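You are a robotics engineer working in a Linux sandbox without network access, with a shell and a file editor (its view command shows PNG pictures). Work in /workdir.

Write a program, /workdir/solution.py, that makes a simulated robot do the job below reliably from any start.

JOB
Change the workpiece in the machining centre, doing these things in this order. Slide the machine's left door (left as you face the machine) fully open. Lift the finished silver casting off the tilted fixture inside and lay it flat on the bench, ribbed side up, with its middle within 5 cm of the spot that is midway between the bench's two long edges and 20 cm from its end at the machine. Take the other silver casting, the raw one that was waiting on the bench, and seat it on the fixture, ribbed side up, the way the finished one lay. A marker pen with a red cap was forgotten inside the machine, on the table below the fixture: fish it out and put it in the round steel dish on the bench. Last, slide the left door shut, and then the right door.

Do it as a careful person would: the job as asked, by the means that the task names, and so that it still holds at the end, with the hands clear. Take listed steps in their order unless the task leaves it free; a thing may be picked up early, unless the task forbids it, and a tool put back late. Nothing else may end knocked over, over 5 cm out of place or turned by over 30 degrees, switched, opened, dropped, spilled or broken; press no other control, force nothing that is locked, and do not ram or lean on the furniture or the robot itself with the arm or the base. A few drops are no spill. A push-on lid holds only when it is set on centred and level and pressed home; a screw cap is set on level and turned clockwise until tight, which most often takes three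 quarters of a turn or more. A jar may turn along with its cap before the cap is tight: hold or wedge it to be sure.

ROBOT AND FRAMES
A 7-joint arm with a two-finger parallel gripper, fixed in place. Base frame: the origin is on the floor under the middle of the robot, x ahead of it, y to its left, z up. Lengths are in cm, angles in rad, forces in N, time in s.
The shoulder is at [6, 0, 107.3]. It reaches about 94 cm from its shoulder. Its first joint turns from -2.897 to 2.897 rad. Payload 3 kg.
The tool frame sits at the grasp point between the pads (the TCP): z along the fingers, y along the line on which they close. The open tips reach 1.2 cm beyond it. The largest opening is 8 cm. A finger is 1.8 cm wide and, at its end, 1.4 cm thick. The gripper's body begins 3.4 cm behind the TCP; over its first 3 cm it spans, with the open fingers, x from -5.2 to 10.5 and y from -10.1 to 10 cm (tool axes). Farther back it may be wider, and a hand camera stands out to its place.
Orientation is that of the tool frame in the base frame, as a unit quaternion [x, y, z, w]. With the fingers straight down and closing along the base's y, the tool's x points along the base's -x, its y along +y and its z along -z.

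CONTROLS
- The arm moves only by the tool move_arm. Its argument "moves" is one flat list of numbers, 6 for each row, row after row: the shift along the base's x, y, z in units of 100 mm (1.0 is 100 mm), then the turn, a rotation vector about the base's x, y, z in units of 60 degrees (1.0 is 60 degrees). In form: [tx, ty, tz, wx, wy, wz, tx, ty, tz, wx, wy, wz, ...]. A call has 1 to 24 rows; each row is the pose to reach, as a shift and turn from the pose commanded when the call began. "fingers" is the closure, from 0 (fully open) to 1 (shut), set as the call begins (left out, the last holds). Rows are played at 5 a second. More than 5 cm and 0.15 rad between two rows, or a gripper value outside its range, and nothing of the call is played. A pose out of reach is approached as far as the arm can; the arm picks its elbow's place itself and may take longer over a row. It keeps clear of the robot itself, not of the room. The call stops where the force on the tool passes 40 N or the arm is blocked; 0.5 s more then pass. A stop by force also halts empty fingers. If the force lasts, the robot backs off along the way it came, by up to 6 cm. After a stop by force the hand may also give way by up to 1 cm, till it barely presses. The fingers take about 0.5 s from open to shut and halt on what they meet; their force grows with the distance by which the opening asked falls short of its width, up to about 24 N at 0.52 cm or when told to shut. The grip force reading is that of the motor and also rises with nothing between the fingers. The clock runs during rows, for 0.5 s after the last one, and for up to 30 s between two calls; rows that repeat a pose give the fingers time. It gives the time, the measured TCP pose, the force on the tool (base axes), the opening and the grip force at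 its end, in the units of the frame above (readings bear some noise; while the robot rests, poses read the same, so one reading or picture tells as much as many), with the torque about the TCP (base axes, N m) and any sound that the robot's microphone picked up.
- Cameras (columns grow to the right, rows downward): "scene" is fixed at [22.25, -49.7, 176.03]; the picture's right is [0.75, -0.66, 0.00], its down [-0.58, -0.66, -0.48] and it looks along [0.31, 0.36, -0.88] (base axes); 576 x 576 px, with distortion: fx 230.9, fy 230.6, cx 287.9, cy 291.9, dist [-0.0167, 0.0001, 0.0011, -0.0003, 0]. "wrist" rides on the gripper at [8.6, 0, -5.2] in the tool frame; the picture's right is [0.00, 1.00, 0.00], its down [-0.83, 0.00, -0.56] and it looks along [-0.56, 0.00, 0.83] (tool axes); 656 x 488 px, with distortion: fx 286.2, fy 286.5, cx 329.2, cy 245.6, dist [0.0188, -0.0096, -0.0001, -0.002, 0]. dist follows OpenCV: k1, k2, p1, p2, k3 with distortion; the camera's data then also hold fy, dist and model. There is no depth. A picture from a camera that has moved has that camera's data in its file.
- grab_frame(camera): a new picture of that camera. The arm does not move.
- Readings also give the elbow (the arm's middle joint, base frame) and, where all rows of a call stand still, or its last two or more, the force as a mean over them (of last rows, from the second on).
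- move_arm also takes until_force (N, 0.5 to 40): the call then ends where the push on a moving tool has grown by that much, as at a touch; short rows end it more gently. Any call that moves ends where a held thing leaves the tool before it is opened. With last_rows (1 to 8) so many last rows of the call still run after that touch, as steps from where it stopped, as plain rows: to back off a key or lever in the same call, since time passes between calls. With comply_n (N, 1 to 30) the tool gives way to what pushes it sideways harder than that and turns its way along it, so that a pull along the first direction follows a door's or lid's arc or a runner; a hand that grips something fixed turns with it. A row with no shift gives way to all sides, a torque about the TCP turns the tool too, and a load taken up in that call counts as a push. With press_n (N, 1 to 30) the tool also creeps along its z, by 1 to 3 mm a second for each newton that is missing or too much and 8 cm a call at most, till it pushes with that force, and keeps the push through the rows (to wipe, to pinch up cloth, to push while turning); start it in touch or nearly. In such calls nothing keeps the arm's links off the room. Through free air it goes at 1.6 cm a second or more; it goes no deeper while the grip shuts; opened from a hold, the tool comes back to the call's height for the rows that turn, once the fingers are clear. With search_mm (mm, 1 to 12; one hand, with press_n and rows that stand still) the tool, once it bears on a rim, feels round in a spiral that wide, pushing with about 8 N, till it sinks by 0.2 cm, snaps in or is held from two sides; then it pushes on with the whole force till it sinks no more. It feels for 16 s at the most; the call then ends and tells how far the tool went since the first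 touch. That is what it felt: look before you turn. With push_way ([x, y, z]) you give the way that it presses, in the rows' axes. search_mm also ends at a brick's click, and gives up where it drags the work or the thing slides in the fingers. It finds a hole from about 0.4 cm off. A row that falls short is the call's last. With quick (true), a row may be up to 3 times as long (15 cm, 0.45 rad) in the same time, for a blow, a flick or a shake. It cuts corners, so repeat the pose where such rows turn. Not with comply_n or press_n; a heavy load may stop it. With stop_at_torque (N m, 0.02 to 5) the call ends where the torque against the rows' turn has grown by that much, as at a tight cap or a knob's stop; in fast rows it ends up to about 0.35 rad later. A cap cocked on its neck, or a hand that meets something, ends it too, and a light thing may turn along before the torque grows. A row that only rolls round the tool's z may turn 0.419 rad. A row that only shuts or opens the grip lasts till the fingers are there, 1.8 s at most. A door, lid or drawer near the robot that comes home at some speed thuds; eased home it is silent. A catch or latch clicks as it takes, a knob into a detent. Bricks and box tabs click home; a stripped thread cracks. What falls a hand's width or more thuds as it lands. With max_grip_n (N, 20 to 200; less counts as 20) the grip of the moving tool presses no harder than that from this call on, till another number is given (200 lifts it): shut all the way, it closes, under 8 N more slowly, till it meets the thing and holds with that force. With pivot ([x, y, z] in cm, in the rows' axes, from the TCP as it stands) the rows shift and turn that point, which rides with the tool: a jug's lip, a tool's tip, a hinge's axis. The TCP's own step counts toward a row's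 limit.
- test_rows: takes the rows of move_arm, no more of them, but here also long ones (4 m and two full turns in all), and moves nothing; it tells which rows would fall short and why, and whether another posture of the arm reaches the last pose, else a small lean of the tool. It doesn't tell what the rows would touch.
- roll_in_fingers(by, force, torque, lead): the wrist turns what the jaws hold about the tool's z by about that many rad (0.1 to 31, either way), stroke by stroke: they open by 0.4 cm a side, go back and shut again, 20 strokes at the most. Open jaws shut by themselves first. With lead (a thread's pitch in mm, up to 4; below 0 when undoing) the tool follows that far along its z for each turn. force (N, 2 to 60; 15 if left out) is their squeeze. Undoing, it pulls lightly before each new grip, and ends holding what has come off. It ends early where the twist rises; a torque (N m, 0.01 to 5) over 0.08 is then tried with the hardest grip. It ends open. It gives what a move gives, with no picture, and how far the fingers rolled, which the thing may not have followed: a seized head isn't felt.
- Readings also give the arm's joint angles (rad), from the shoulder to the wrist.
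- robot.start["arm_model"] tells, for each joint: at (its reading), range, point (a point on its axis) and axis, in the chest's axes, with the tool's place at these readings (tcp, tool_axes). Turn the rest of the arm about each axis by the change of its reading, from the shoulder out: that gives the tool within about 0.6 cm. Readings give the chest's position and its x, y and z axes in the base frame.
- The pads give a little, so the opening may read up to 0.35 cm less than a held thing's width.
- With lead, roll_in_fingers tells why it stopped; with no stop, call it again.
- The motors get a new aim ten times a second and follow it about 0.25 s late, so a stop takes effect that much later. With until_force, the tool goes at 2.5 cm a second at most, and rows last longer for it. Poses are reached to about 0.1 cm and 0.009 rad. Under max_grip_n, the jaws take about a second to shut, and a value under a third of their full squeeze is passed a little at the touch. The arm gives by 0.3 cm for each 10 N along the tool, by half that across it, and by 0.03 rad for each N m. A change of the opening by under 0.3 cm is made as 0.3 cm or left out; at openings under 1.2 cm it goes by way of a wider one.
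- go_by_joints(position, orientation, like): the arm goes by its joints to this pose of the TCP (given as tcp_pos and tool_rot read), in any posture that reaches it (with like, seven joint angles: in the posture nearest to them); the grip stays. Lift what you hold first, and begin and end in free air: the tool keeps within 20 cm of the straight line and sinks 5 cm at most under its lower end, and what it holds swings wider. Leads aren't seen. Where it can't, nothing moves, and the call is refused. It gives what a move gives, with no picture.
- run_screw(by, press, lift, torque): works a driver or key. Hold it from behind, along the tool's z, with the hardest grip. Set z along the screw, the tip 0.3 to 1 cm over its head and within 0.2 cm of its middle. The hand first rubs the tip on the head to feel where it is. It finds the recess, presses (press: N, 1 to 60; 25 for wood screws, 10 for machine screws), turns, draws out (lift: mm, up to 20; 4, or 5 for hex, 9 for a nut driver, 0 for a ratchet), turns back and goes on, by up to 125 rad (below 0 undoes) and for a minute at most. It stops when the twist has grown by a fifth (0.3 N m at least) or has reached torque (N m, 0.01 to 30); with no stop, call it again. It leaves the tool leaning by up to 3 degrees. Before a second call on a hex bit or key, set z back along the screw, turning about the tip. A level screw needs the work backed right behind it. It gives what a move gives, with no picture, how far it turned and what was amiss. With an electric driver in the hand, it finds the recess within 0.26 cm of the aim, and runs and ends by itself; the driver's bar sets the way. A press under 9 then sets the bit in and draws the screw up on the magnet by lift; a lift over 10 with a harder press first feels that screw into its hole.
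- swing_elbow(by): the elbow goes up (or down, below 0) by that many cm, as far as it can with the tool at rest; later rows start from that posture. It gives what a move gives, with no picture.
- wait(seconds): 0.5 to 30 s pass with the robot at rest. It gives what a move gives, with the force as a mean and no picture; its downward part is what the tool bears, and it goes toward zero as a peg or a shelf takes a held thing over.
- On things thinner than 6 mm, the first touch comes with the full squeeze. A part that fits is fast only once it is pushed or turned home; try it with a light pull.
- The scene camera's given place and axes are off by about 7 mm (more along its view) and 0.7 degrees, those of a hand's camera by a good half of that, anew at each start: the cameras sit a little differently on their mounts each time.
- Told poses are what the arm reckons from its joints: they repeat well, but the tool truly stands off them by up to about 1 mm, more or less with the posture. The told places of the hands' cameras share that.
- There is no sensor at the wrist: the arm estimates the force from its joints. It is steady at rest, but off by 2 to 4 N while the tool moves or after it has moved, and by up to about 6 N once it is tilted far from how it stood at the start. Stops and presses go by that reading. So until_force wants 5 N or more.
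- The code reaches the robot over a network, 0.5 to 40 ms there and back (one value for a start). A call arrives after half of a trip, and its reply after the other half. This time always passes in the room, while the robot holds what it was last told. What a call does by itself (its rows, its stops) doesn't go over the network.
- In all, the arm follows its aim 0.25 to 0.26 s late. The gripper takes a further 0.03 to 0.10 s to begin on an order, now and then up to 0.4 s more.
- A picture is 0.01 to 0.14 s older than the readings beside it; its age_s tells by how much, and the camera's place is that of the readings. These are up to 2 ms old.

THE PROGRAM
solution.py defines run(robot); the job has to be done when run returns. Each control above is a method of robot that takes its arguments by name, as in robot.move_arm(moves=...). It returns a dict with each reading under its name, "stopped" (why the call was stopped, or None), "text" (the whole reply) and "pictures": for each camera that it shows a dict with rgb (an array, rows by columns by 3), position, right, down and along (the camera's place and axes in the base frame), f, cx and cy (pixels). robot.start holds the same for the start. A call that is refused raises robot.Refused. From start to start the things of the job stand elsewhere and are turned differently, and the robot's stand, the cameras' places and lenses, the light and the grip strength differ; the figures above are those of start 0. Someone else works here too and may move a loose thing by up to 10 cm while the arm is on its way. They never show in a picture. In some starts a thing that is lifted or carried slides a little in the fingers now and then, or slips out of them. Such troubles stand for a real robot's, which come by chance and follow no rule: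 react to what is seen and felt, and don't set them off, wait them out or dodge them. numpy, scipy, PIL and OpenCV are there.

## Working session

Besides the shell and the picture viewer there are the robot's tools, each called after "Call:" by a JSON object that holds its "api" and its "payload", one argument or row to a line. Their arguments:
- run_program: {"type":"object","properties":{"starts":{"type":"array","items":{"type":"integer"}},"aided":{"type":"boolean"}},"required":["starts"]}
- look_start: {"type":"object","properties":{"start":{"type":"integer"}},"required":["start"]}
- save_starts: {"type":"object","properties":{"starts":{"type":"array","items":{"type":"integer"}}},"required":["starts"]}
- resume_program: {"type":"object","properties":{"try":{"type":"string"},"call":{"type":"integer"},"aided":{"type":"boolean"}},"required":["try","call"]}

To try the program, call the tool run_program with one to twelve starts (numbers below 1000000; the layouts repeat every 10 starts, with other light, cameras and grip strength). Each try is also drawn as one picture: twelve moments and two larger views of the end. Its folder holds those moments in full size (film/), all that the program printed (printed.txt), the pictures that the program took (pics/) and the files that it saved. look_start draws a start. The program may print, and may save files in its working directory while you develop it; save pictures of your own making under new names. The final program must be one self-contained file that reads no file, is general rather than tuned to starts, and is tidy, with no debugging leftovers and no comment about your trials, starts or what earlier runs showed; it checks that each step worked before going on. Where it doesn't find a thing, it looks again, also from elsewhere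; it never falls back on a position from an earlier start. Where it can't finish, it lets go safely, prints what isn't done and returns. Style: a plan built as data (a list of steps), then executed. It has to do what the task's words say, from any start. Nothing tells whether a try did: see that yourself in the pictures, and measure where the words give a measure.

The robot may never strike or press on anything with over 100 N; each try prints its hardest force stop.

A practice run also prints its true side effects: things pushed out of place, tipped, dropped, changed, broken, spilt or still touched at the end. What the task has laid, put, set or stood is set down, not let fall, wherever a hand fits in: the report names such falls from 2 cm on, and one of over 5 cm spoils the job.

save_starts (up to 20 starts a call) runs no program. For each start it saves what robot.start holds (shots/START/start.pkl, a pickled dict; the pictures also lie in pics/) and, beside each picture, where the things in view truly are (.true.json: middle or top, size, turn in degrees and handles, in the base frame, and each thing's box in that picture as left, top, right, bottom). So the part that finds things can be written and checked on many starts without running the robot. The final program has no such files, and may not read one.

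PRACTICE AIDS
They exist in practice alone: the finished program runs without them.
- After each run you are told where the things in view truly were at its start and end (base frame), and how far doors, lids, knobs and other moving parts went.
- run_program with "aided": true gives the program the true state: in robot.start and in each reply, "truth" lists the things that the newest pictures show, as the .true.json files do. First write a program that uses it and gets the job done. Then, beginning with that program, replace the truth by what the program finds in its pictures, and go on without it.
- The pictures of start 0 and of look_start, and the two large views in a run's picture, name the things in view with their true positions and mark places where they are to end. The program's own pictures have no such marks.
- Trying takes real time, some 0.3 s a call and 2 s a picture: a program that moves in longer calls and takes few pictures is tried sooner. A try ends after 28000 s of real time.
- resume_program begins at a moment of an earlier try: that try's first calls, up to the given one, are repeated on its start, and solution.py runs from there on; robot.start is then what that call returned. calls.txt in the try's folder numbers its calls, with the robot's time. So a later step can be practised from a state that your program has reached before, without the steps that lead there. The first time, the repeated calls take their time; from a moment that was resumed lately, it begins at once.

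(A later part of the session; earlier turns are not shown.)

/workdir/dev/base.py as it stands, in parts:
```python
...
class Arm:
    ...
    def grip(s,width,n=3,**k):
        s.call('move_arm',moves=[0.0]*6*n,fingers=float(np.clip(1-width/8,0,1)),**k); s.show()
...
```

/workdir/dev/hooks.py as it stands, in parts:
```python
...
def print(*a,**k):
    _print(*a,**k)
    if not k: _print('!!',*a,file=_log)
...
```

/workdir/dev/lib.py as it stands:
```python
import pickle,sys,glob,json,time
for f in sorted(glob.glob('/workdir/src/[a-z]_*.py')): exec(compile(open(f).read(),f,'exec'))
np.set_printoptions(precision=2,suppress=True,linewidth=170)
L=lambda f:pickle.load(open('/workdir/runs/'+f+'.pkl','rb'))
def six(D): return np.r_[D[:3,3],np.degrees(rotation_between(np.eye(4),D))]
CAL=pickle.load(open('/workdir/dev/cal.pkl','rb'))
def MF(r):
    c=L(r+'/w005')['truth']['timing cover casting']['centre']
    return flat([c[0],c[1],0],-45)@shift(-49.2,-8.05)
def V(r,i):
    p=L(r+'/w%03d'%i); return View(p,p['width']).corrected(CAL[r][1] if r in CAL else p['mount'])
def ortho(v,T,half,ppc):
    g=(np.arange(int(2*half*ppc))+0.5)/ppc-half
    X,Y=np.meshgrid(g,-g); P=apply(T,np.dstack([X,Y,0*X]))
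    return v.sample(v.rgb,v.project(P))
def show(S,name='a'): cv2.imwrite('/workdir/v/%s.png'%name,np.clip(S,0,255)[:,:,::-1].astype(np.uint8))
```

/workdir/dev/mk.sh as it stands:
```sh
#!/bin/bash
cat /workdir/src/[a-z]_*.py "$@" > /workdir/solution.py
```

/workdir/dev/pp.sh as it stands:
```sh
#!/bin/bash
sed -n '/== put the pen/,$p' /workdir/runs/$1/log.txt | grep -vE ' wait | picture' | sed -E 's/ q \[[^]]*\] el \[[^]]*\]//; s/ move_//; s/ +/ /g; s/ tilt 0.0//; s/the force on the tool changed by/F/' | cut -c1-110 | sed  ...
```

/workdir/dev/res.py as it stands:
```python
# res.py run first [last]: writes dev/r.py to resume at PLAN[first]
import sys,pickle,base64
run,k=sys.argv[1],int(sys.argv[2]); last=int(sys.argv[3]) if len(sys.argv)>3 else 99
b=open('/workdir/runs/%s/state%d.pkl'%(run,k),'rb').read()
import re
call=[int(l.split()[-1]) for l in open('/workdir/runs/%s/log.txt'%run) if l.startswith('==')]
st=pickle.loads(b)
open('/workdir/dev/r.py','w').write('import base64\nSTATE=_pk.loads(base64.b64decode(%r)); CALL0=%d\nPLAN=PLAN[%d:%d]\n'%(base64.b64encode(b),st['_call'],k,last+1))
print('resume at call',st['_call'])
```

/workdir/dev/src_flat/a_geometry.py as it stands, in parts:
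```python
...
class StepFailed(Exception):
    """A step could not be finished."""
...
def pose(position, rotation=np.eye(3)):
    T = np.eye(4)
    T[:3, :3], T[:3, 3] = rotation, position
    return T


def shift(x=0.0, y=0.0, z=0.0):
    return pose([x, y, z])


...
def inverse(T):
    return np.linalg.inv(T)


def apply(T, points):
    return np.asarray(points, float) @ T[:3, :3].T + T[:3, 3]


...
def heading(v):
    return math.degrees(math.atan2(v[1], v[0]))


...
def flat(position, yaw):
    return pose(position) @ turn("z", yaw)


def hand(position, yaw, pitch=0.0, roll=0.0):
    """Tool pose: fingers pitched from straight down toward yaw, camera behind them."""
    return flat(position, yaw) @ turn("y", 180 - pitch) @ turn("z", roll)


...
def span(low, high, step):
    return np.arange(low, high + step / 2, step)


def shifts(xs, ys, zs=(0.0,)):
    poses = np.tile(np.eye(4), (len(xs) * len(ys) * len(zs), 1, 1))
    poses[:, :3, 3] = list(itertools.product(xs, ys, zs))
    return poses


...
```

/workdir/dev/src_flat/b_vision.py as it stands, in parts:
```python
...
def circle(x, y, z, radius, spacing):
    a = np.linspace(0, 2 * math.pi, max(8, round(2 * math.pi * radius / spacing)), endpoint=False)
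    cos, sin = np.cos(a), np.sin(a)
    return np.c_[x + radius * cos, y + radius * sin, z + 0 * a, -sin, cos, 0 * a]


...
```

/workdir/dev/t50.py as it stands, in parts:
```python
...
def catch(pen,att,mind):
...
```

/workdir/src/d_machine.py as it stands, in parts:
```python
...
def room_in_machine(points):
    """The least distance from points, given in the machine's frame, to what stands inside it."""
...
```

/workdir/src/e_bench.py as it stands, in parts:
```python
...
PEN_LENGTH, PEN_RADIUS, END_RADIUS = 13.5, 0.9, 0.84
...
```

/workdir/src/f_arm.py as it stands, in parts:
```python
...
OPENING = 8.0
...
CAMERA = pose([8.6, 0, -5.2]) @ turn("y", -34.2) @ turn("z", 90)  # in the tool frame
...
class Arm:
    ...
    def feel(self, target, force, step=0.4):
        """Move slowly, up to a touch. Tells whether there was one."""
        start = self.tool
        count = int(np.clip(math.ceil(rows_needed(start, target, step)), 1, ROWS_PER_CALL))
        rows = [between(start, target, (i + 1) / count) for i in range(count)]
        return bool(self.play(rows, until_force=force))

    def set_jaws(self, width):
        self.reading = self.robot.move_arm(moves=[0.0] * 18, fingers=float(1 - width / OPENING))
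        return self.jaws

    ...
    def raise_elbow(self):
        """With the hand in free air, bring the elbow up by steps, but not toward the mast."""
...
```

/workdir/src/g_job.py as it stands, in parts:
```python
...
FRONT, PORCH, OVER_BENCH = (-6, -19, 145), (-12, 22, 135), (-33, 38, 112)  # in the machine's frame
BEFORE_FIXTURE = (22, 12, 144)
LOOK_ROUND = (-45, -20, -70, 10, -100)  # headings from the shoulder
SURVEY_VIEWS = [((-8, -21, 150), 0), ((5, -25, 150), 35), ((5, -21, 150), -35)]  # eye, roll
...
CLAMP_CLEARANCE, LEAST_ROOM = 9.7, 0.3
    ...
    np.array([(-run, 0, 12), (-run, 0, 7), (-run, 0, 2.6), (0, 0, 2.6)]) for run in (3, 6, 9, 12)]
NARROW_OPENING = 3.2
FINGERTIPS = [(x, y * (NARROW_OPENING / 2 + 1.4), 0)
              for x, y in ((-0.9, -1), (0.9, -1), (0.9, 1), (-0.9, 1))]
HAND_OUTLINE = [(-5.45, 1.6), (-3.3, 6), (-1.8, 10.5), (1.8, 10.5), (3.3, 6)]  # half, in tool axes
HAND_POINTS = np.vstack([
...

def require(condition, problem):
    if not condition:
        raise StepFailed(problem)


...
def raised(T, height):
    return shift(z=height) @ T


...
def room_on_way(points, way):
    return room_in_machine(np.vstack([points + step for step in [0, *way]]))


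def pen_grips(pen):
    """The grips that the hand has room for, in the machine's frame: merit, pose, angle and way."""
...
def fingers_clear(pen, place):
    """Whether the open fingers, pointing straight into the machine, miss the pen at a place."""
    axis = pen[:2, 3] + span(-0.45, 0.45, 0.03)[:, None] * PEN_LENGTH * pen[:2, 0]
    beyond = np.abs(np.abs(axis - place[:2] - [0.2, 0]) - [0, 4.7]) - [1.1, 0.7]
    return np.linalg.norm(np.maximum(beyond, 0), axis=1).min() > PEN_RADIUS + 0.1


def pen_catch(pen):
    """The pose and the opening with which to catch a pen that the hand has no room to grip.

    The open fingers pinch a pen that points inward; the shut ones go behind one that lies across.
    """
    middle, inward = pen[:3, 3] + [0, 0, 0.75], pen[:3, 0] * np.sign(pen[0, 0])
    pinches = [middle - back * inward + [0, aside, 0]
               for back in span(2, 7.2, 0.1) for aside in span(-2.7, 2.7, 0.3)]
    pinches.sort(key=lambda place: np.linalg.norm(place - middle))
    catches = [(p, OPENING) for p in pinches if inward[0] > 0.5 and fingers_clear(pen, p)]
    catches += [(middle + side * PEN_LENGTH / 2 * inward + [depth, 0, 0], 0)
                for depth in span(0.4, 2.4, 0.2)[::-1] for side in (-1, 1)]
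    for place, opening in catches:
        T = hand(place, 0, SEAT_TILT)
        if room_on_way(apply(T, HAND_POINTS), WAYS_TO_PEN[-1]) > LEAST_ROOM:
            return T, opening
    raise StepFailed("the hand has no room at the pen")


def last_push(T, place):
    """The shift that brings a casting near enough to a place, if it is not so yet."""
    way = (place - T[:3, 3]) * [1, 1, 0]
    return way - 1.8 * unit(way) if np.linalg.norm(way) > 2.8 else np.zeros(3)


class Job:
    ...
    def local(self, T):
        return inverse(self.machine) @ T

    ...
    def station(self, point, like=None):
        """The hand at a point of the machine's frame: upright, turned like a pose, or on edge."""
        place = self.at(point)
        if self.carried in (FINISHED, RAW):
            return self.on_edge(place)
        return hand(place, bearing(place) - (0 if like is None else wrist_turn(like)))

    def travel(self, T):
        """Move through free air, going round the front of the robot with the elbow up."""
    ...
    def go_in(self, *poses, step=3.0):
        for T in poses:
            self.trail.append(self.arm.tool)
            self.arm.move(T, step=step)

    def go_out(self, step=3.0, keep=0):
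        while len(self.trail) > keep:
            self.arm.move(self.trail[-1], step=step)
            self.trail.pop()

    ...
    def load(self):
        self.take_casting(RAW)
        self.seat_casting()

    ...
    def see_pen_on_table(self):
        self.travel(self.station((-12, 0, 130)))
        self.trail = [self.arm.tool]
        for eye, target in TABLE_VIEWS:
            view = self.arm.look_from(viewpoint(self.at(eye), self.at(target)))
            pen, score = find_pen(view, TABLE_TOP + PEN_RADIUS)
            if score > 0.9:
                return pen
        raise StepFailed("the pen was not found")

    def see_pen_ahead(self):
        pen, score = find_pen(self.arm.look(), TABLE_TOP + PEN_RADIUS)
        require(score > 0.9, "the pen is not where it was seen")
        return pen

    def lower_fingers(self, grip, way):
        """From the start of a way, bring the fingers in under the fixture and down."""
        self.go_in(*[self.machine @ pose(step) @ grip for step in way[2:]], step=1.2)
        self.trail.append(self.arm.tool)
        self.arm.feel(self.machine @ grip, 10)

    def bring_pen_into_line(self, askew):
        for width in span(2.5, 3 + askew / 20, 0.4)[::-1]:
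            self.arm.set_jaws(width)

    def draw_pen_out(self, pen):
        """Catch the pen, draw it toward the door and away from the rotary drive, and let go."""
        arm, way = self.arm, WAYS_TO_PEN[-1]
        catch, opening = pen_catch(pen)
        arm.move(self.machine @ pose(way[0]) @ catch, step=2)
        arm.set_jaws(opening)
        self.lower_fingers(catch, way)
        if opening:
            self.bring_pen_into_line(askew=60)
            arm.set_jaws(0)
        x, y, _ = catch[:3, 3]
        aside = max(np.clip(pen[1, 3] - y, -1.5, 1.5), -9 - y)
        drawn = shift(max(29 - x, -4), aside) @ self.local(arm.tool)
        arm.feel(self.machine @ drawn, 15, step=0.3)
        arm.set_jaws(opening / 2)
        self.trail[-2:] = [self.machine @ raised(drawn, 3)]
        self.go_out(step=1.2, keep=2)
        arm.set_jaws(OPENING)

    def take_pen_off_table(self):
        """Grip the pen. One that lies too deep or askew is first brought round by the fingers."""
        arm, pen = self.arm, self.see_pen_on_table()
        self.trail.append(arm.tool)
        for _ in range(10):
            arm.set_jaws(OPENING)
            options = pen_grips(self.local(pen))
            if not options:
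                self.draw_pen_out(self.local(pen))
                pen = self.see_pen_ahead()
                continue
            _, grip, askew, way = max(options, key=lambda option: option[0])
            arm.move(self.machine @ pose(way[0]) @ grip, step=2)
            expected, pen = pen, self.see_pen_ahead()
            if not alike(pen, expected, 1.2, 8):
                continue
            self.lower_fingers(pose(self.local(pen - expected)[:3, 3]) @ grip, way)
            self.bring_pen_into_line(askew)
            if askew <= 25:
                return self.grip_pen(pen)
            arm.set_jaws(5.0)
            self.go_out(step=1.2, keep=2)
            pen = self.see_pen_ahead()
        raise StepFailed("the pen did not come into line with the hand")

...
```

View /workdir/v/a.png

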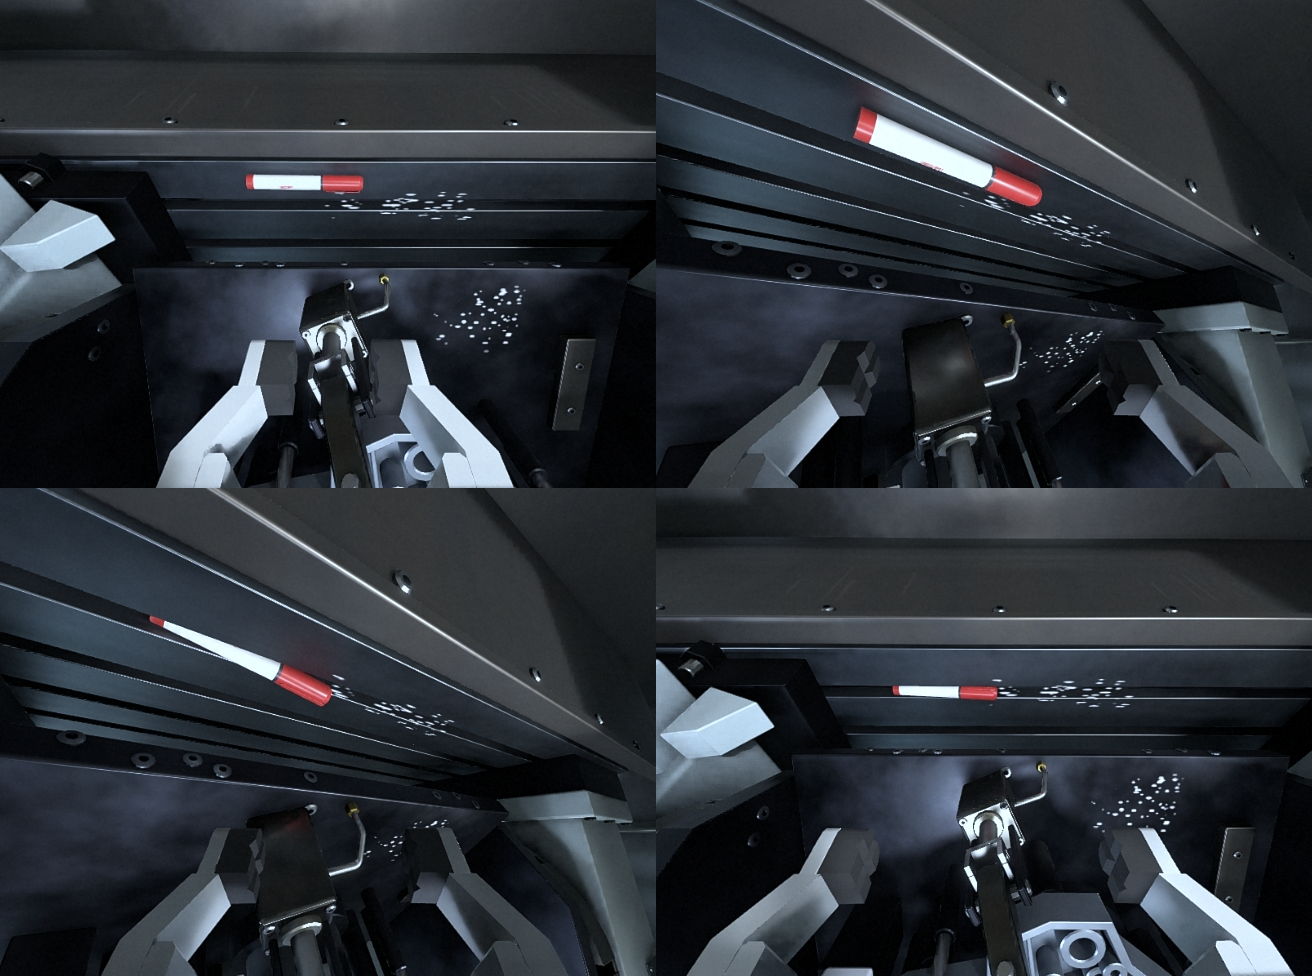

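```bash
cd /workdir; cp -r src src_v8; python3 - <<'E'
import re
p='/workdir/src/g_job.py'; s=open(p).read()
old=s[s.index('HAND_OUTLINE = '):s.index('\n\ndef require')]
new='''HAND_OUTLINE = [(-3.2, 0), (-3.2, 6), (-1.9, 10.5), (1.9, 10.5), (3.2, 6), (3.2, 0)]  # half of it
HAND_POINTS = np.vstack([  # in the tool frame: its body, the block on that, the camera, the wrist
    [(x * min(1, 0.4 - z / 10), side * y, z)
     for x, y in HAND_OUTLINE for side in (-1, 1) for z in span(-10, -3.4, 0.66)],
    shifts([-5.45], (-1.7, 1.7), span(-8.3, -4.1, 0.6))[:, :3, 3],
    apply(CAMERA, shifts((-1.5, 1.5), span(-1.1, 1.9, 0.75), (-2.9, -0.2))[:, :3, 3]),
    *[circle(0, 0, z, 5.5, 2.5)[:, :3] for z in span(-30, -10, 2.5)]])
'''
s=s.replace(old,new)
open(p,'w').write(s)
E
cd dev; cat > t52.py <<'E'
exec(open('lib.py').read())
print(np.unique(np.round(apply(CAMERA, shifts([0], (-1.1, 1.9), (-2.9, -0.2))[:, :3, 3]),2),axis=0))
NEW=HAND_POINTS
OUT = [(-5.45, 1.6), (-3.3, 6), (-1.8, 10.5), (1.8, 10.5), (3.3, 6)]
OLD = np.vstack([
    [(x, side * y, z) for x, y in OUT for side in (-1, 1) for z in span(-10, -3.4, 0.66)],
    apply(CAMERA, shifts((-1.5, 1.5), span(-2.1, 2.1, 0.7), (-2.3, 0))[:, :3, 3]),
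    *[circle(0, 0, z, 5.5, 2.5)[:, :3] for z in span(-30, -10, 2.5)]])
P0=[(30.3,-2.9,-90),(32.1,-7.3,43),(32.6,1.2,-41),(29.8,0.1,-42),(33.0,11.6,43),(31.0,3.7,-70),(32.0,9.3,43),(32.6,2.0,-42),(33.5,10.5,-8),(29.6,-11.5,-82)]
for x,y,a in P0:
    pen=flat([x,y,92.9],a); o=[]
    for H in (OLD,NEW):
        HAND_POINTS=H
        g=pen_grips(pen)
        if g:
            m,G,ask,way=max(g,key=lambda o:o[0]); o.append('%s yaw %3.0f pitch %.0f askew %2.0f run %3d room old %.1f new %.1f'%(G[:2,3],heading(G[:3,2]),math.degrees(math.acos(-G[2,2])),ask,way[0,0],room_on_way(apply(G,OLD),way),room_on_way(apply(G,NEW),way)))
        else: o.append('-')
    print(x,y,a,' || '.join(o))
for pitch,roll in ((35,0),(48,180),(50,180),(52,180)):
    out=[]
    for Y in (-11,-10,-6,-5,0,9,10):
        best=None
        for X in span(30,44,0.1):
            if room_in_machine(apply(hand([X,Y,93.65],0,pitch,roll),NEW))>0.3: best=X
            else: break
        out.append(best)
    print(pitch,roll,' '.join('%5.1f'%(b or 0) for b in out))
E
python3 t52.py
```

```text
[[ 7.14  0.   -6.43]
 [ 8.66  0.   -8.67]
 [ 9.62 -0.   -4.75]
 [11.14 -0.   -6.98]]
30.3 -2.9 -90 [30.3 -0.7] yaw -35 pitch 35 askew 55 run  -6 room old 1.1 new 1.4 || [30.3 -0.7] yaw -35 pitch 35 askew 55 run  -6 room old 1.1 new 1.4
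32.1 -7.3 43 [30.49 -8.8 ] yaw  25 pitch 25 askew 18 run  -3 room old 1.8 new 1.8 || [30.49 -8.8 ] yaw  25 pitch 25 askew 18 run  -3 room old 1.8 new 1.8
32.6 1.2 -41 [30.94  2.64] yaw -25 pitch 35 askew 16 run  -6 room old 2.0 new 2.3 || [30.94  2.64] yaw -30 pitch 35 askew 11 run  -6 room old 1.2 new 1.5
29.8 0.1 -42 [28.17  1.57] yaw -35 pitch 35 askew  7 run  -3 room old 1.7 new 1.8 || [28.17  1.57] yaw -35 pitch 35 askew  7 run  -3 room old 1.7 new 1.8
33.0 11.6 43 [31.39 10.1 ] yaw  25 pitch 35 askew 18 run  -6 room old 1.6 new 1.9 || [31.39 10.1 ] yaw  25 pitch 35 askew 18 run  -6 room old 1.6 new 1.9
31.0 3.7 -70 [30.25  5.77] yaw -30 pitch 30 askew 40 run  -6 room old 1.6 new 1.8 || [30.25  5.77] yaw -35 pitch 35 askew 35 run  -6 room old 1.1 new 1.4
32.0 9.3 43 [30.39  7.8 ] yaw  30 pitch 35 askew 13 run  -6 room old 1.7 new 2.1 || [30.39  7.8 ] yaw  30 pitch 35 askew 13 run  -6 room old 1.7 new 2.1
32.6 2.0 -42 [30.97  3.47] yaw -25 pitch 35 askew 17 run  -6 room old 2.0 new 2.3 || [30.97  3.47] yaw -30 pitch 35 askew 12 run  -6 room old 1.2 new 1.5
33.5 10.5 -8 [31.32 10.81] yaw -10 pitch 25 askew  2 run  -6 room old 1.7 new 1.7 || [31.32 10.81] yaw -10 pitch 25 askew  2 run  -6 room old 1.7 new 1.7
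29.6 -11.5 -82 [29.29 -9.32] yaw -40 pitch 35 askew 42 run  -6 room old 1.3 new 1.5 || [29.29 -9.32] yaw -40 pitch 35 askew 42 run  -6 room old 1.3 new 1.5
35 0   0.0  34.6  34.6  34.6  34.6  34.6  34.6
48 180  30.7  38.4  38.4  31.8  31.8  31.8  38.4
50 180  30.8  38.9  38.9  32.2  32.2  32.2  38.9
52 180  30.9  39.4  39.4  32.6  32.6  32.6  39.4
```

```bash
cd /workdir; python3 - <<'E'
p='/workdir/src/g_job.py'; s=open(p).read()
def rep(a,b):
    global s
    assert s.count(a)==1,(s.count(a),a); s=s.replace(a,b)
rep('''NARROW_OPENING = 3.2
''','''WAY_TO_CATCH = np.array([(-18, 0, 12), (-15, 0, 7), (-12, 0, 2.6), (-1.8, 0, 2.6)])
CATCHING = [(35, 0), (50, 180)]  # pitch and roll; with its camera up the hand goes deeper
NARROW_OPENING = 3.2
''')
rep('''BEFORE_FIXTURE = (22, 12, 144)
''','''BEFORE_FIXTURE, BEFORE_TABLE = (22, 12, 144), (-12, 0, 130)
''')
old=s[s.index('def pen_catch'):s.index('def last_push')]
rep(old,'''def pen_catch(pen):
    """The pose and the opening with which to catch a pen that the hand has no room to grip.

    The open fingers pinch a pen that points inward. The shut ones go behind one that lies across,
    toward an end, so that it turns instead of rolling into a T-slot.
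    """
    middle, inward = pen[:3, 3] + [0, 0, 0.75], pen[:3, 0] * np.sign(pen[0, 0])
    pinches = [middle - back * inward + [0, aside, 0]
               for back in span(-3, 7.2, 0.2) for aside in span(-2.7, 2.7, 0.3)]
    pinches.sort(key=lambda place: np.linalg.norm(place - middle + 2 * inward))
    catches = [(p, OPENING) for p in pinches if inward[0] > 0.5 and fingers_clear(pen, p)]
    catches += [(middle + side * off * inward + [depth, 0, 0], 0) for depth in span(-2.6, -0.4, 0.2) * -1
                for off in span(2.75, PEN_LENGTH / 2, 1)[::-1] for side in (-1, 1)]
    for (place, opening), (pitch, roll) in itertools.product(catches, CATCHING):
        T = hand(place, 0, pitch, roll)
        if room_on_way(apply(T, HAND_POINTS), WAY_TO_CATCH) > LEAST_ROOM:
            return T, opening
    raise StepFailed("the hand has no room at the pen")


'''.replace("for depth in span(-2.6, -0.4, 0.2) * -1\n                for off","\n                for depth in span(0.4, 2.6, 0.2)[::-1]\n                for off").replace("0) \n","0)\n"))
rep('''        self.travel(self.station((-12, 0, 130)))
        self.trail = [self.arm.tool]
''','''        self.travel(self.station(BEFORE_TABLE))
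        self.trail = [self.arm.tool]
''')
rep('''            if score > 0.9:
                return pen
        raise StepFailed("the pen was not found")
''','''            if score > 0.9:
                self.trail.append(self.arm.tool)
                return pen
        raise StepFailed("the pen was not found")
''')
old=s[s.index('    def draw_pen_out'):s.index('    def take_pen_off_table')]
rep(old,'''    def draw_pen_out(self, pen):
        """Catch the pen, draw it toward the door and away from the rotary drive, and let go."""
        arm, (catch, opening) = self.arm, pen_catch(pen)
        start = self.machine @ pose(WAY_TO_CATCH[0]) @ catch
        self.go_out()
        self.go_in(self.station(BEFORE_TABLE, like=start), start)
        arm.set_jaws(opening)
        self.lower_fingers(catch, WAY_TO_CATCH)
        if opening:
            self.bring_pen_into_line(askew=60)
            arm.set_jaws(0)
        x, y, _ = catch[:3, 3]
        aside = max(np.clip(pen[1, 3] - y, -1.5, 1.5), -9 - y)
        drawn = shift(max(29 - x, -4), aside) @ self.local(arm.tool)
        arm.feel(self.machine @ drawn, 15, step=0.3)
        arm.set_jaws(opening / 2)
        self.trail[-2:] = [self.machine @ raised(drawn, 3)]
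        self.go_out(step=1.2, keep=2)
        self.go_out()

''')
rep('''        arm, pen = self.arm, self.see_pen_on_table()
        self.trail.append(arm.tool)
''','''        arm, pen = self.arm, self.see_pen_on_table()
''')
rep('''                self.draw_pen_out(self.local(pen))
                pen = self.see_pen_ahead()
''','''                self.draw_pen_out(self.local(pen))
                pen = self.see_pen_on_table()
''')
open(p,'w').write(s)
E
sed -n '/^def pen_catch/,/^def last_push/p' src/g_job.py
cd dev; cat > t53.py <<'E'
exec(open('lib.py').read())
bad=pickle.load(open('bad.pkl','rb')); n=0; t=time.time()
for k,x,y,a in bad:
    pen=flat([x,y,92.9],a)
    try:
        T,o=pen_catch(pen); n+=1; l=apply(inverse(pen),T[:3,3])
        print('%d %.1f %.1f %.0f'%(k,x,y,a),'pinch' if o else 'hook','up' if T[2,0]>0 else 'down','%.1f %.1f'%(l[0],l[1]),end=' | ')
    except StepFailed: print('%d %.1f %.1f %.0f --'%(k,x,y,a),end=' | ')
print(n,len(bad),time.time()-t)
E
python3 t53.py
```

```text
def pen_catch(pen):
    """The pose and the opening with which to catch a pen that the hand has no room to grip.

    The open fingers pinch a pen that points inward. The shut ones go behind one that lies across,
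    toward an end, so that it turns instead of rolling into a T-slot.
    """
    middle, inward = pen[:3, 3] + [0, 0, 0.75], pen[:3, 0] * np.sign(pen[0, 0])
    pinches = [middle - back * inward + [0, aside, 0]
               for back in span(-3, 7.2, 0.2) for aside in span(-2.7, 2.7, 0.3)]
    pinches.sort(key=lambda place: np.linalg.norm(place - middle + 2 * inward))
    catches = [(p, OPENING) for p in pinches if inward[0] > 0.5 and fingers_clear(pen, p)]
    catches += [(middle + side * off * inward + [depth, 0, 0], 0)
                for depth in span(0.4, 2.6, 0.2)[::-1]
                for off in span(2.75, PEN_LENGTH / 2, 1)[::-1] for side in (-1, 1)]
    for (place, opening), (pitch, roll) in itertools.product(catches, CATCHING):
        T = hand(place, 0, pitch, roll)
        if room_on_way(apply(T, HAND_POINTS), WAY_TO_CATCH) > LEAST_ROOM:
            return T, opening
    raise StepFailed("the hand has no room at the pen")


def last_push(T, place):
0 36.4 -7.2 -87 hook up 2.9 2.4 | 0 37.5 -1.9 -93 hook up 6.7 1.6 | 0 35.8 -10.7 -90 hook up -4.7 2.6 | 0 37.3 -8.5 -95 hook up -2.9 1.2 | 0 35.3 -1.9 -91 hook up 6.7 2.6 | 0 36.9 -6.1 -93 hook up 3.6 2.2 | 0 36.9 -10.3 -89 hook up -4.7 2.0 | 0 36.4 -7.8 -91 hook up 2.7 2.4 | 0 37.8 -5.8 -89 hook up 4.8 1.0 | 0 35.5 -6.6 -87 hook up 3.9 2.6 | 0 37.5 -2.7 -89 hook up 3.8 1.4 | 0 38.4 1.5 -82 -- | 0 35.5 -4.2 -88 hook up 5.8 2.6 | 0 37.1 -4.9 -91 hook up 5.7 1.8 | 0 35.8 -11.2 -86 hook up -5.6 2.6 | 0 35.6 3.5 -89 hook up -6.7 2.6 | 0 36.3 -8.9 -94 hook up -2.9 2.4 | 0 38.3 -3.6 -88 hook up 6.8 0.4 | 1 41.2 -10.6 47 -- | 1 37.6 -14.7 38 -- | 1 37.1 -15.4 45 -- | 1 36.8 -15.6 49 -- | 1 41.8 -6.7 43 pinch up -3.2 1.1 | 1 34.3 -13.8 39 pinch up 3.1 1.4 | 1 39.4 -12.3 40 -- | 1 37.1 -13.4 43 pinch up 2.4 1.3 | 1 40.7 -10.1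 43 pinch up -2.0 0.9 | 1 37.4 -13.9 42 pinch up 3.2 1.3 | 1 39.8 -12.1 43 -- | 2 42.2 3.5 -41 pinch up -7.6 1.1 | 2 42.3 1.6 -43 -- | 2 40.7 -3.5 -43 -- | 2 40.7 4.4 -42 pinch up -6.4 0.9 | 2 41.5 3.2 -45 pinch up -7.8 0.9 | 2 41.1 1.8 -44 -- | 2 39.7 -4.2 -47 -- | 4 42.0 11.4 44 pinch up -3.2 1.3 | 4 41.0 7.8 40 -- | 4 40.9 9.4 46 -- | 4 42.6 8.9 45 -- | 4 42.5 14.3 41 pinch up -3.6 1.3 | 4 41.2 7.3 47 -- | 4 40.8 13.3 46 pinch up -2.4 0.4 | 5 39.6 -0.4 -68 -- | 5 39.7 0.9 -68 -- | 5 37.5 3.9 -75 hook up -6.1 2.5 | 5 36.3 -0.8 -86 hook up 5.9 2.2 | 5 37.5 0.5 -73 -- | 5 39.6 1.9 -77 -- | 5 40.0 6.9 -69 hook up -6.3 1.1 | 5 37.4 2.3 -67 -- | 5 40.7 1.3 -77 -- | 5 37.2 9.5 -69 hook up -5.8 2.4 | 6 39.5 7.8 48 -- | 6 40.9 6.7 43 -- | 6 39.8 6.6 46 -- | 6 40.3 10.1 47 pinch up -1.5 0.6 | 7 40.8 -1.6 -37 -- | 7 41.1 -0.8 -42 -- | 7 40.6 -0.2 -47 -- | 7 42.1 3.9 -43 pinch up -7.0 0.9 | 7 41.6 5.4 -40 pinch up -4.8 1.1 | 7 40.6 4.9 -46 pinch up -5.5 0.8 | 8 43.3 9.1 -4 pinch up -4.4 -0.0 | 8 43.4 11.2 -1 pinch up -4.6 -0.0 | 8 42.8 7.0 -5 pinch up -4.2 2.1 | 9 37.6 -15.0 -75 hook up -6.1 2.5 | 9 37.6 -9.0 -87 hook up -2.7 1.4 | 9 36.0 -10.9 -82 hook up -4.4 2.6 | 9 36.7 -14.4 -78 hook up -6.2 2.5 | 9 36.4 -11.2 -79 hook up -5.3 2.6 | 9 35.5 -14.7 -80 hook up -6.3 2.6 | 9 35.9 -14.6 -81 hook up -6.4 2.6 | 9 38.4 -8.8 -78 hook up -2.5 1.0 | 9 38.0 -12.0 -84 hook up -5.6 1.4 | 9 39.0 -12.9 -83 hook up -6.7 0.8 | 9 37.9 -12.0 -80 hook up -6.4 2.0 | 50 77 38.31335783004761
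```

```bash
cd /workdir/dev; ./pp.sh 060_start311 1 30; sed -n 148,156p ../runs/060_start311/calls.txt | cut -c1-150; cat > t54.py <<'E'
exec(open('lib.py').read())
for x,y,a in ((38.4,-13.2,45),(38.2,-13.2,45),(38.4,-12.8,45)):
    pen=flat([x,y,92.9],a)
    try: T,o=pen_catch(pen); print(T[:3,3],o,T[2,0])
    except StepFailed as e: print(e)
E
python3 t54.py
```

```text
== put the pen in the dish | call 123
 #124 t=277.9 [29.54, -0.35, 129.97] F [-0.3, -0.2, -2.6] w 2.61 0.1 
 #125 t=281.0 [52.78, -23.3, 118.67] F [-1.4, -1.2, -2.1] w 2.61 0.0 
 > find_pen T[ 55.61 -36.58 92.9 ] yaw -2.0 | 1.51
 #128 t=283.8 [52.77, -23.28, 118.66] F [-1.3, -1.2, -2.2] w 7.99 0.1 
 #129 t=287.1 [51.3, -34.42, 105.72] F [0.1, 0.8, -1.4] w 7.99 0.0 
 > find_pen T[ 55.74 -36.53 92.9 ] yaw -3.0 | 1.57
 lower [30.4 -8.72 93.65] yaw 25 pitch 25 run -3 room 1.8
 #132 t=291.3 [51.37, -34.29, 96.25] F [-0.2, -1.0, -2.1] w 7.99 0.2 
 #133 t=293.2 [53.56, -36.41, 96.21] F [-0.2, 1.3, -1.2] w 7.99 0.0 
 #134 t=295.1 [53.55, -36.55, 93.68] F [-0.5, -1.2, -1.3] w 7.99 0.1 
 #135 t=296.5 [53.57, -36.52, 93.65] F [0.1, -0.1, -2.4] w 3.7 0.0 
 #136 t=297.8 [53.57, -36.52, 93.65] F [0.1, 0.0, -2.3] w 3.3 0.1 
 #137 t=299.1 [53.57, -36.52, 93.65] F [0.1, -0.1, -2.4] w 2.9 0.0 
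 #138 t=300.3 [53.57, -36.52, 93.65] F [0.2, 0.0, -2.3] w 2.51 0.0 
 #139 t=301.6 [53.57, -36.52, 93.65] F [0.1, 0.0, -2.4] w 0.0 24.6 
!! Trouble with 'put the pen in the dish': the fingers missed the pen
 #141 t=304.4 [53.49, -36.39, 96.21] F [0.7, -1.5, -2.5] w 0.0 25.0 
 #142 t=306.1 [51.41, -34.32, 96.29] F [0.3, -0.6, -1.0] w 0.0 24.3 
 #143 t=308.8 [51.28, -34.36, 105.67] F [-0.9, -0.8, -1.9] w 0.0 24.4 
 #144 t=312.6 [52.77, -23.26, 118.75] F [-1.8, -0.8, -1.8] w 0.0 25.4 
 #145 t=316.3 [41.17, -11.88, 124.28] F [-0.5, -2.0, -1.5] w 0.0 24.6 
 #146 t=320.1 [29.51, -0.31, 130.0] F [-1.1, -0.3, -2.2] w 0.0 25.0 
 #147 t=321.6 [29.62, -0.37, 130.0] F [-0.9, 0.2, -1.1] w 0.0 24.4 
 #148 t=324.7 [52.71, -23.34, 118.73] F [-0.2, -0.2, -1.0] w 0.0 24.2 
 > find_pen T[ 56.03 -45.36 92.9 ] yaw 0.0 | 1.63
 #151 t=327.4 [52.7, -23.32, 118.73] F [-0.1, -0.2, -1.0] w 7.99 0.0 
!! Trouble with 'put the pen in the dish': the hand has no room at the pen
 #153 t=330.8 [52.7, -23.32, 118.73] F [-0.2, -0.3, -1.0] w 7.99 0.0 
 #154 t=334.6 [41.19, -11.85, 124.35] F [0.2, -0.6, -2.4] w 7.99 0.1 
148 324.7 s move_arm
149 325.7 s wait
150 325.8 s grab_frame
151 327.4 s move_arm
152 329.3 s wait
153 330.8 s move_arm
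154 334.6 s move_arm
155 338.3 s move_arm
156 339.8 s move_arm
the hand has no room at the pen
the hand has no room at the pen
the hand has no room at the pen
```

```bash
cd /workdir; python3 - <<'E'
p='/workdir/src/g_job.py'; s=open(p).read()
def rep(a,b):
    global s
    assert s.count(a)==1,(s.count(a),a); s=s.replace(a,b)
rep('''miss the pen at a place."""''','''at most graze the pen."""''')
rep('''.min() > PEN_RADIUS + 0.1''','''.min() > 0.6 * PEN_RADIUS''')
rep('''for aside in span(-2.7, 2.7, 0.3)]''','''for aside in span(-3, 3, 0.2)]''')
open(p,'w').write(s)
E
cd dev; python3 t54.py; python3 t53.py | tail -c 60; python3 res.py 060_start311 5 5; ./mk.sh hooks.py r.py
```

```text
[ 38.68 -10.72  93.65] 8.0 0.766044443118978
[ 38.48 -10.72  93.65] 8.0 0.766044443118978
[ 38.4  -10.8   93.65] 8.0 0.766044443118978
9 37.9 -12.0 -80 hook up -6.4 2.0 | 54 77 63.07828330993652
resume at call 123
```

Call:
{"api": "resume_program", "payload": {
  "try": "060_start311",
  "call": 151
}}

```text
start 311: the program ran to its end; ended at 844 s after 168 calls; force stops 0; side effects: none; picture: runs/062_start311/film.png
truly, at the start (base frame, cm): left machine door middle [62.4, 6.1, 145.3], slid to 0.0 (shut 0.0, open 44.8); timing cover casting middle [78.7, -37.8, 125.5], turned -135.0 degrees; robot bench top [36.4, 105.0, 72.0], turned -135.0 degrees; raw timing cover middle [26.0, 75.9, 73.5], turned -49.0 degrees; fixture seat top [79.3, -38.6, 124.3], turned -135.0 degrees; marker pen middle [55.6, -36.8, 92.9], turned -2.0 degrees; chip dish middle [47.4, 34.7, 74.1], turned -135.0 degrees; right machine door middle [-8.3, -64.7, 145.3], slid to 44.8 (shut 0.0, open 44.8)
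truly, at the end (base frame, cm): left machine door middle [94.1, 37.7, 145.3], slid to 44.8 (shut 0.0, open 44.8); timing cover casting middle [60.4, 60.5, 73.5], turned -122.0 degrees; raw timing cover middle [78.8, -37.8, 125.5], turned -135.0 degrees; fixture seat top [79.3, -38.6, 124.3], turned -135.0 degrees; marker pen middle [56.0, -45.3, 92.9], turned -1.0 degrees; chip dish middle [47.4, 34.7, 74.1], turned -135.0 degrees; right machine door middle [-8.3, -64.7, 145.3], slid to 44.8 (shut 0.0, open 44.8)
truly, parts that move: left machine door slides from 0 (shut) to 448 (open) mm: 0 at the start, 0 to 448 on the way, 448 at the end; right machine door slides from 0 (shut) to 448 (open) mm: 448 at the start, 448 to 448 on the way, 448 at the end; front fixture clamp turns from 0 (shut) to 72 (open) degrees: 72 at the start, 72 to 72 on the way, 72 at the end; front piston rod slides from 0 (shut) to 13 (open) mm: 13.3 at the start, 13.3 to 13.3 on the way, 13.3 at the end; tilting fixture turns from 0 (shut) to 35 (open) degrees: 35 at the start, 35 to 35 on the way, 35 at the end; right fixture clamp turns from 0 (shut) to 72 (open) degrees: 72 at the start, 72 to 72 on the way, 72 at the end; right piston rod slides from 0 (shut) to 13 (open) mm: 13.3 at the start, 13.3 to 13.3 on the way, 13.3 at the end; left fixture clamp turns from 0 (shut) to 72 (open) degrees: 72 at the start, 72 to 72 on the way, 72 at the end
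Trouble with 'put the pen in the dish': stopped in row 13: the arm was blocked (forearm on something outside); the commanded pose is now the measured one
Trouble with 'put the pen in the dish': stopped in row 13: the arm was blocked (forearm on something outside); the commanded pose is now the measured one
Trouble with 'put the pen in the dish': stopped in row 13: the arm was blocked (forearm on something outside); the commanded pose is now the measured one
Trouble with 'put the pen in the dish': stopped in row 13: the arm was blocked (forearm on something outside); the commanded pose is now the measured one
Trouble with 'put the pen in the dish': stopped in row 13: the arm was blocked (forearm on something outside); the commanded pose is now the measured one
Trouble with 'put the pen in the dish': stopped in row 13: the arm was blocked (forearm on something outside); the commanded pose is now the measured one
Trouble with 'put the pen in the dish': stopped in row 13: the arm was blocked (forearm on something outside); the commanded pose is now the measured one
Trouble with 'put the pen in the dish': stopped in row 13: the arm was blocked (forearm on something outside); the commanded pose is now the measured one
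Not done: put the pen in the dish.
```

```bash
cd /workdir/dev; head -24 ../runs/062_start311/log.txt | grep -v wait | cut -c1-200
```

```text
== put the pen in the dish | call 123
  #1 move_ t=330.6 [29.66, -0.36, 129.95] F [1.8, -0.3, -3.1] w 7.99 0.1 q [-0.1 -0.9  0.   2.2  0.   1.8 -0.1] el [-45. -29. 133.]  
  #2 move_ t=333.7 [52.67, -23.28, 118.68] F [0.0, 0.7, -1.7] w 7.99 0.1 q [-0.4 -0.2 -0.1  2.1 -0.1  1.1  0.4] el [-29. -17. 140.]  
  #4 picture
    > find_pen T[ 56.01 -45.37  92.9 ] yaw 0.0 tilt 0.0 | 1.58
  #5 move_ t=336.1 [52.67, -23.28, 118.68] F [0.3, 0.3, -2.0] w 7.99 0.0 q [-0.4 -0.2 -0.1  2.1 -0.1  1.1  0.4] el [-29. -17. 140.]  
  #6 move_ t=339.4 [52.67, -23.28, 118.68] F [0.2, 0.3, -2.0] w 7.99 0.1 q [-0.4 -0.2 -0.1  2.1 -0.1  1.1  0.4] el [-29. -17. 140.]  
  #7 move_ t=343.2 [29.68, -0.34, 130.03] F [-0.1, -0.5, -2.1] w 7.99 0.1 q [-0.1 -0.9  0.   2.2  0.   1.8 -0.1] el [-45. -29. 133.]  
  #8 move_ t=347.1 [29.6, -0.34, 129.98] F [0.1, 0.4, -1.3] w 7.99 0.1 q [ 0.4 -1.  -0.2  2.2 -0.2  1.8 -1.2] el [-35. -37. 132.]  
  #9 move_ t=351.0 [29.73, -0.44, 129.94] F [0.3, -1.5, -1.1] w 7.99 0.1 q [ 1.  -1.1 -0.4  2.2 -0.4  2.  -2.4] el [-22. -40. 129.]  
  #10 move_ t=355.4 [45.34, -31.05, 105.7] F [-1.1, 0.6, -2.4] w 7.99 0.2 q [ 0.7 -1.3 -1.3  2.7 -2.   1.1 -1.9] el [-24. -47. 117.]  
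  #11 move_ t=356.5 [45.32, -31.09, 105.69] F [-1.2, 0.6, -2.5] w 7.99 0.1 q [ 0.7 -1.3 -1.3  2.7 -2.   1.1 -1.9] el [-24. -47. 117.]  
    lower [ 38.86 -10.68  93.65] yaw 0 pitch 50 run -18 room 0.3
  #12 move_ t=359.9 [49.71, -35.31, 96.22] F [-0.4, -0.6, -0.3] w 7.99 0.1 q [ 0.9 -1.4 -1.6  2.5 -2.3  1.  -1.8] el [-18. -47. 114.]  
  #13 move_ t=363.9 [56.09, -41.02, 96.28] F [-1.6, -1.3, -0.9] w 7.99 0.1 q [ 1.1 -1.4 -1.6  2.2 -2.3  1.  -1.9] el [-12. -44. 112.] row 13: the arm was blocked (forearm on 
!! Trouble with 'put the pen in the dish': stopped in row 13: the arm was blocked (forearm on something outside); the commanded pose is now the measured one
  #15 move_ t=367.5 [49.64, -35.34, 96.21] F [-1.1, -1.1, -2.7] w 7.99 0.0 q [ 0.9 -1.4 -1.6  2.5 -2.3  1.  -1.8] el [-18. -46. 114.]  
  #16 move_ t=370.4 [45.4, -31.09, 105.65] F [-1.4, -1.0, -1.7] w 7.99 0.0 q [ 0.7 -1.3 -1.3  2.6 -2.   1.1 -1.9] el [-24. -47. 117.]  
  #17 move_ t=374.8 [37.5, -15.7, 117.84] F [-1.5, 0.3, -1.1] w 7.99 0.1 q [ 0.7 -1.3 -0.6  2.6 -1.   1.6 -2.3] el [-26. -45. 122.]  
  #18 move_ t=378.9 [29.77, -0.5, 129.89] F [-0.1, -1.4, -1.2] w 7.99 0.1 q [ 1.  -1.1 -0.4  2.2 -0.4  2.  -2.4] el [-22. -40. 129.]  
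  #19 move_ t=383.6 [29.74, -0.41, 129.98] F [-1.2, -0.7, -1.2] w 7.99 0.0 q [ 0.6 -1.  -0.3  2.2 -0.2  1.9 -1.6] el [-32. -38. 131.]  
  #20 move_ t=388.4 [29.73, -0.37, 129.99] F [-0.5, -1.2, -1.8] w 7.99 0.0 q [ 0.2 -0.9 -0.1  2.2 -0.1  1.8 -0.9] el [-39. -34. 133.]  
```

View /workdir/runs/062_start311/film.png

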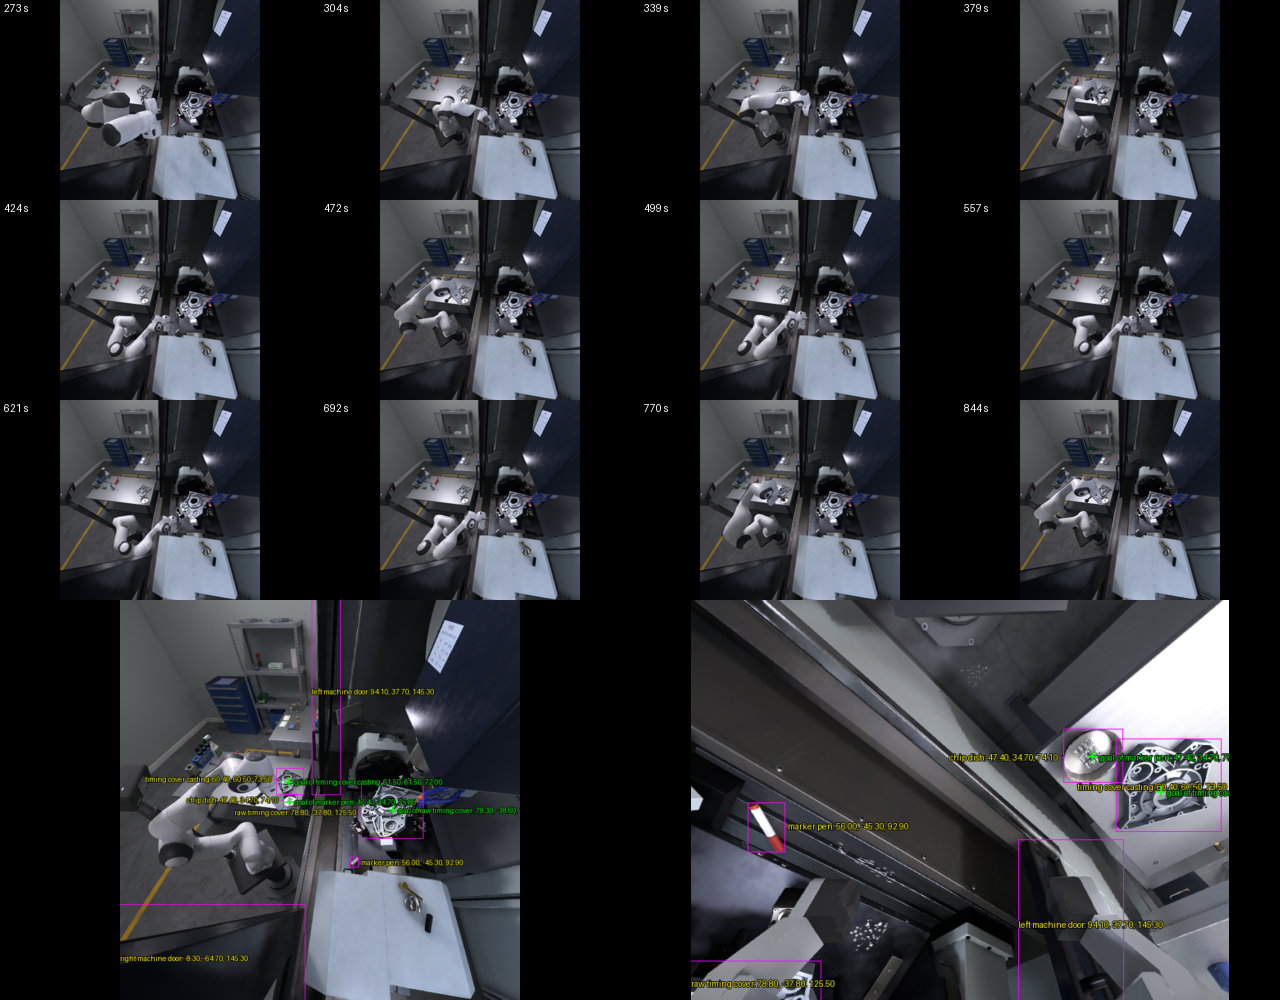

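```bash
cd /workdir; python3 - <<'E'
p='/workdir/src/g_job.py'; s=open(p).read()
def rep(a,b):
    global s
    assert s.count(a)==1,(s.count(a),a); s=s.replace(a,b)
rep('''like=start), start)
''','''like=start), start)
        arm.raise_elbow()
''')
open(p,'w').write(s)
E
cd dev; echo "TRIES=2" > e25.py; ./mk.sh hooks.py r.py e25.py
```

```text
(no output)
```

Call:
{"api": "resume_program", "payload": {
  "try": "060_start311",
  "call": 151
}}

```text
start 311: the program ran to its end; ended at 503 s after 94 calls; force stops 0; side effects: marker pen was let fall 2 cm into its place; picture: runs/063_start311/film.png
truly, at the start (base frame, cm): left machine door middle [62.4, 6.1, 145.3], slid to 0.0 (shut 0.0, open 44.8); timing cover casting middle [78.7, -37.8, 125.5], turned -135.0 degrees; robot bench top [36.4, 105.0, 72.0], turned -135.0 degrees; raw timing cover middle [26.0, 75.9, 73.5], turned -49.0 degrees; fixture seat top [79.3, -38.6, 124.3], turned -135.0 degrees; marker pen middle [55.6, -36.8, 92.9], turned -2.0 degrees; chip dish middle [47.4, 34.7, 74.1], turned -135.0 degrees; right machine door middle [-8.3, -64.7, 145.3], slid to 44.8 (shut 0.0, open 44.8)
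truly, at the end (base frame, cm): left machine door middle [94.1, 37.7, 145.3], slid to 44.8 (shut 0.0, open 44.8); timing cover casting middle [60.4, 60.5, 73.5], turned -122.0 degrees; robot bench top [36.4, 105.0, 72.0], turned -135.0 degrees; raw timing cover middle [78.8, -37.8, 125.5], turned -135.0 degrees; fixture seat top [79.3, -38.6, 124.3], turned -135.0 degrees; marker pen middle [46.7, 34.1, 76.2], turned -43.0 degrees; chip dish middle [47.4, 34.7, 74.1], turned -135.0 degrees; right machine door middle [-8.3, -64.7, 145.3], slid to 44.8 (shut 0.0, open 44.8); swarf curl middle [46.3, 32.7, 75.0], turned -44.0 degrees; swarf curl middle [46.9, 35.5, 75.0], turned -38.0 degrees; swarf curl middle [48.9, 35.9, 75.0], turned -57.0 degrees; swarf curl middle [45.0, 33.2, 73.9], turned -137.0 degrees; swarf curl middle [45.9, 32.3, 73.9], turned -132.0 degrees; swarf curl middle [44.0, 34.2, 73.9], turned -127.0 degrees; swarf curl middle [46.9, 31.3, 73.9], turned -127.0 degrees; swarf curl middle [48.8, 37.0, 73.9], turned -132.0 degrees
truly, parts that move: left machine door slides from 0 (shut) to 448 (open) mm: 0 at the start, 0 to 448 on the way, 448 at the end; right machine door slides from 0 (shut) to 448 (open) mm: 448 at the start, 448 to 448 on the way, 448 at the end; front fixture clamp turns from 0 (shut) to 72 (open) degrees: 72 at the start, 72 to 72 on the way, 72 at the end; front piston rod slides from 0 (shut) to 13 (open) mm: 13.3 at the start, 13.3 to 13.3 on the way, 13.3 at the end; tilting fixture turns from 0 (shut) to 35 (open) degrees: 35 at the start, 35 to 35 on the way, 35 at the end; right fixture clamp turns from 0 (shut) to 72 (open) degrees: 72 at the start, 72 to 72 on the way, 72 at the end; right piston rod slides from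 0 (shut) to 13 (open) mm: 13.3 at the start, 13.3 to 13.3 on the way, 13.3 at the end; left fixture clamp turns from 0 (shut) to 72 (open) degrees: 72 at the start, 72 to 72 on the way, 72 at the end
Trouble with 'put the pen in the dish': stopped in row 8: the held thing left the tool; the commanded pose is now the measured one
The job is done.
```

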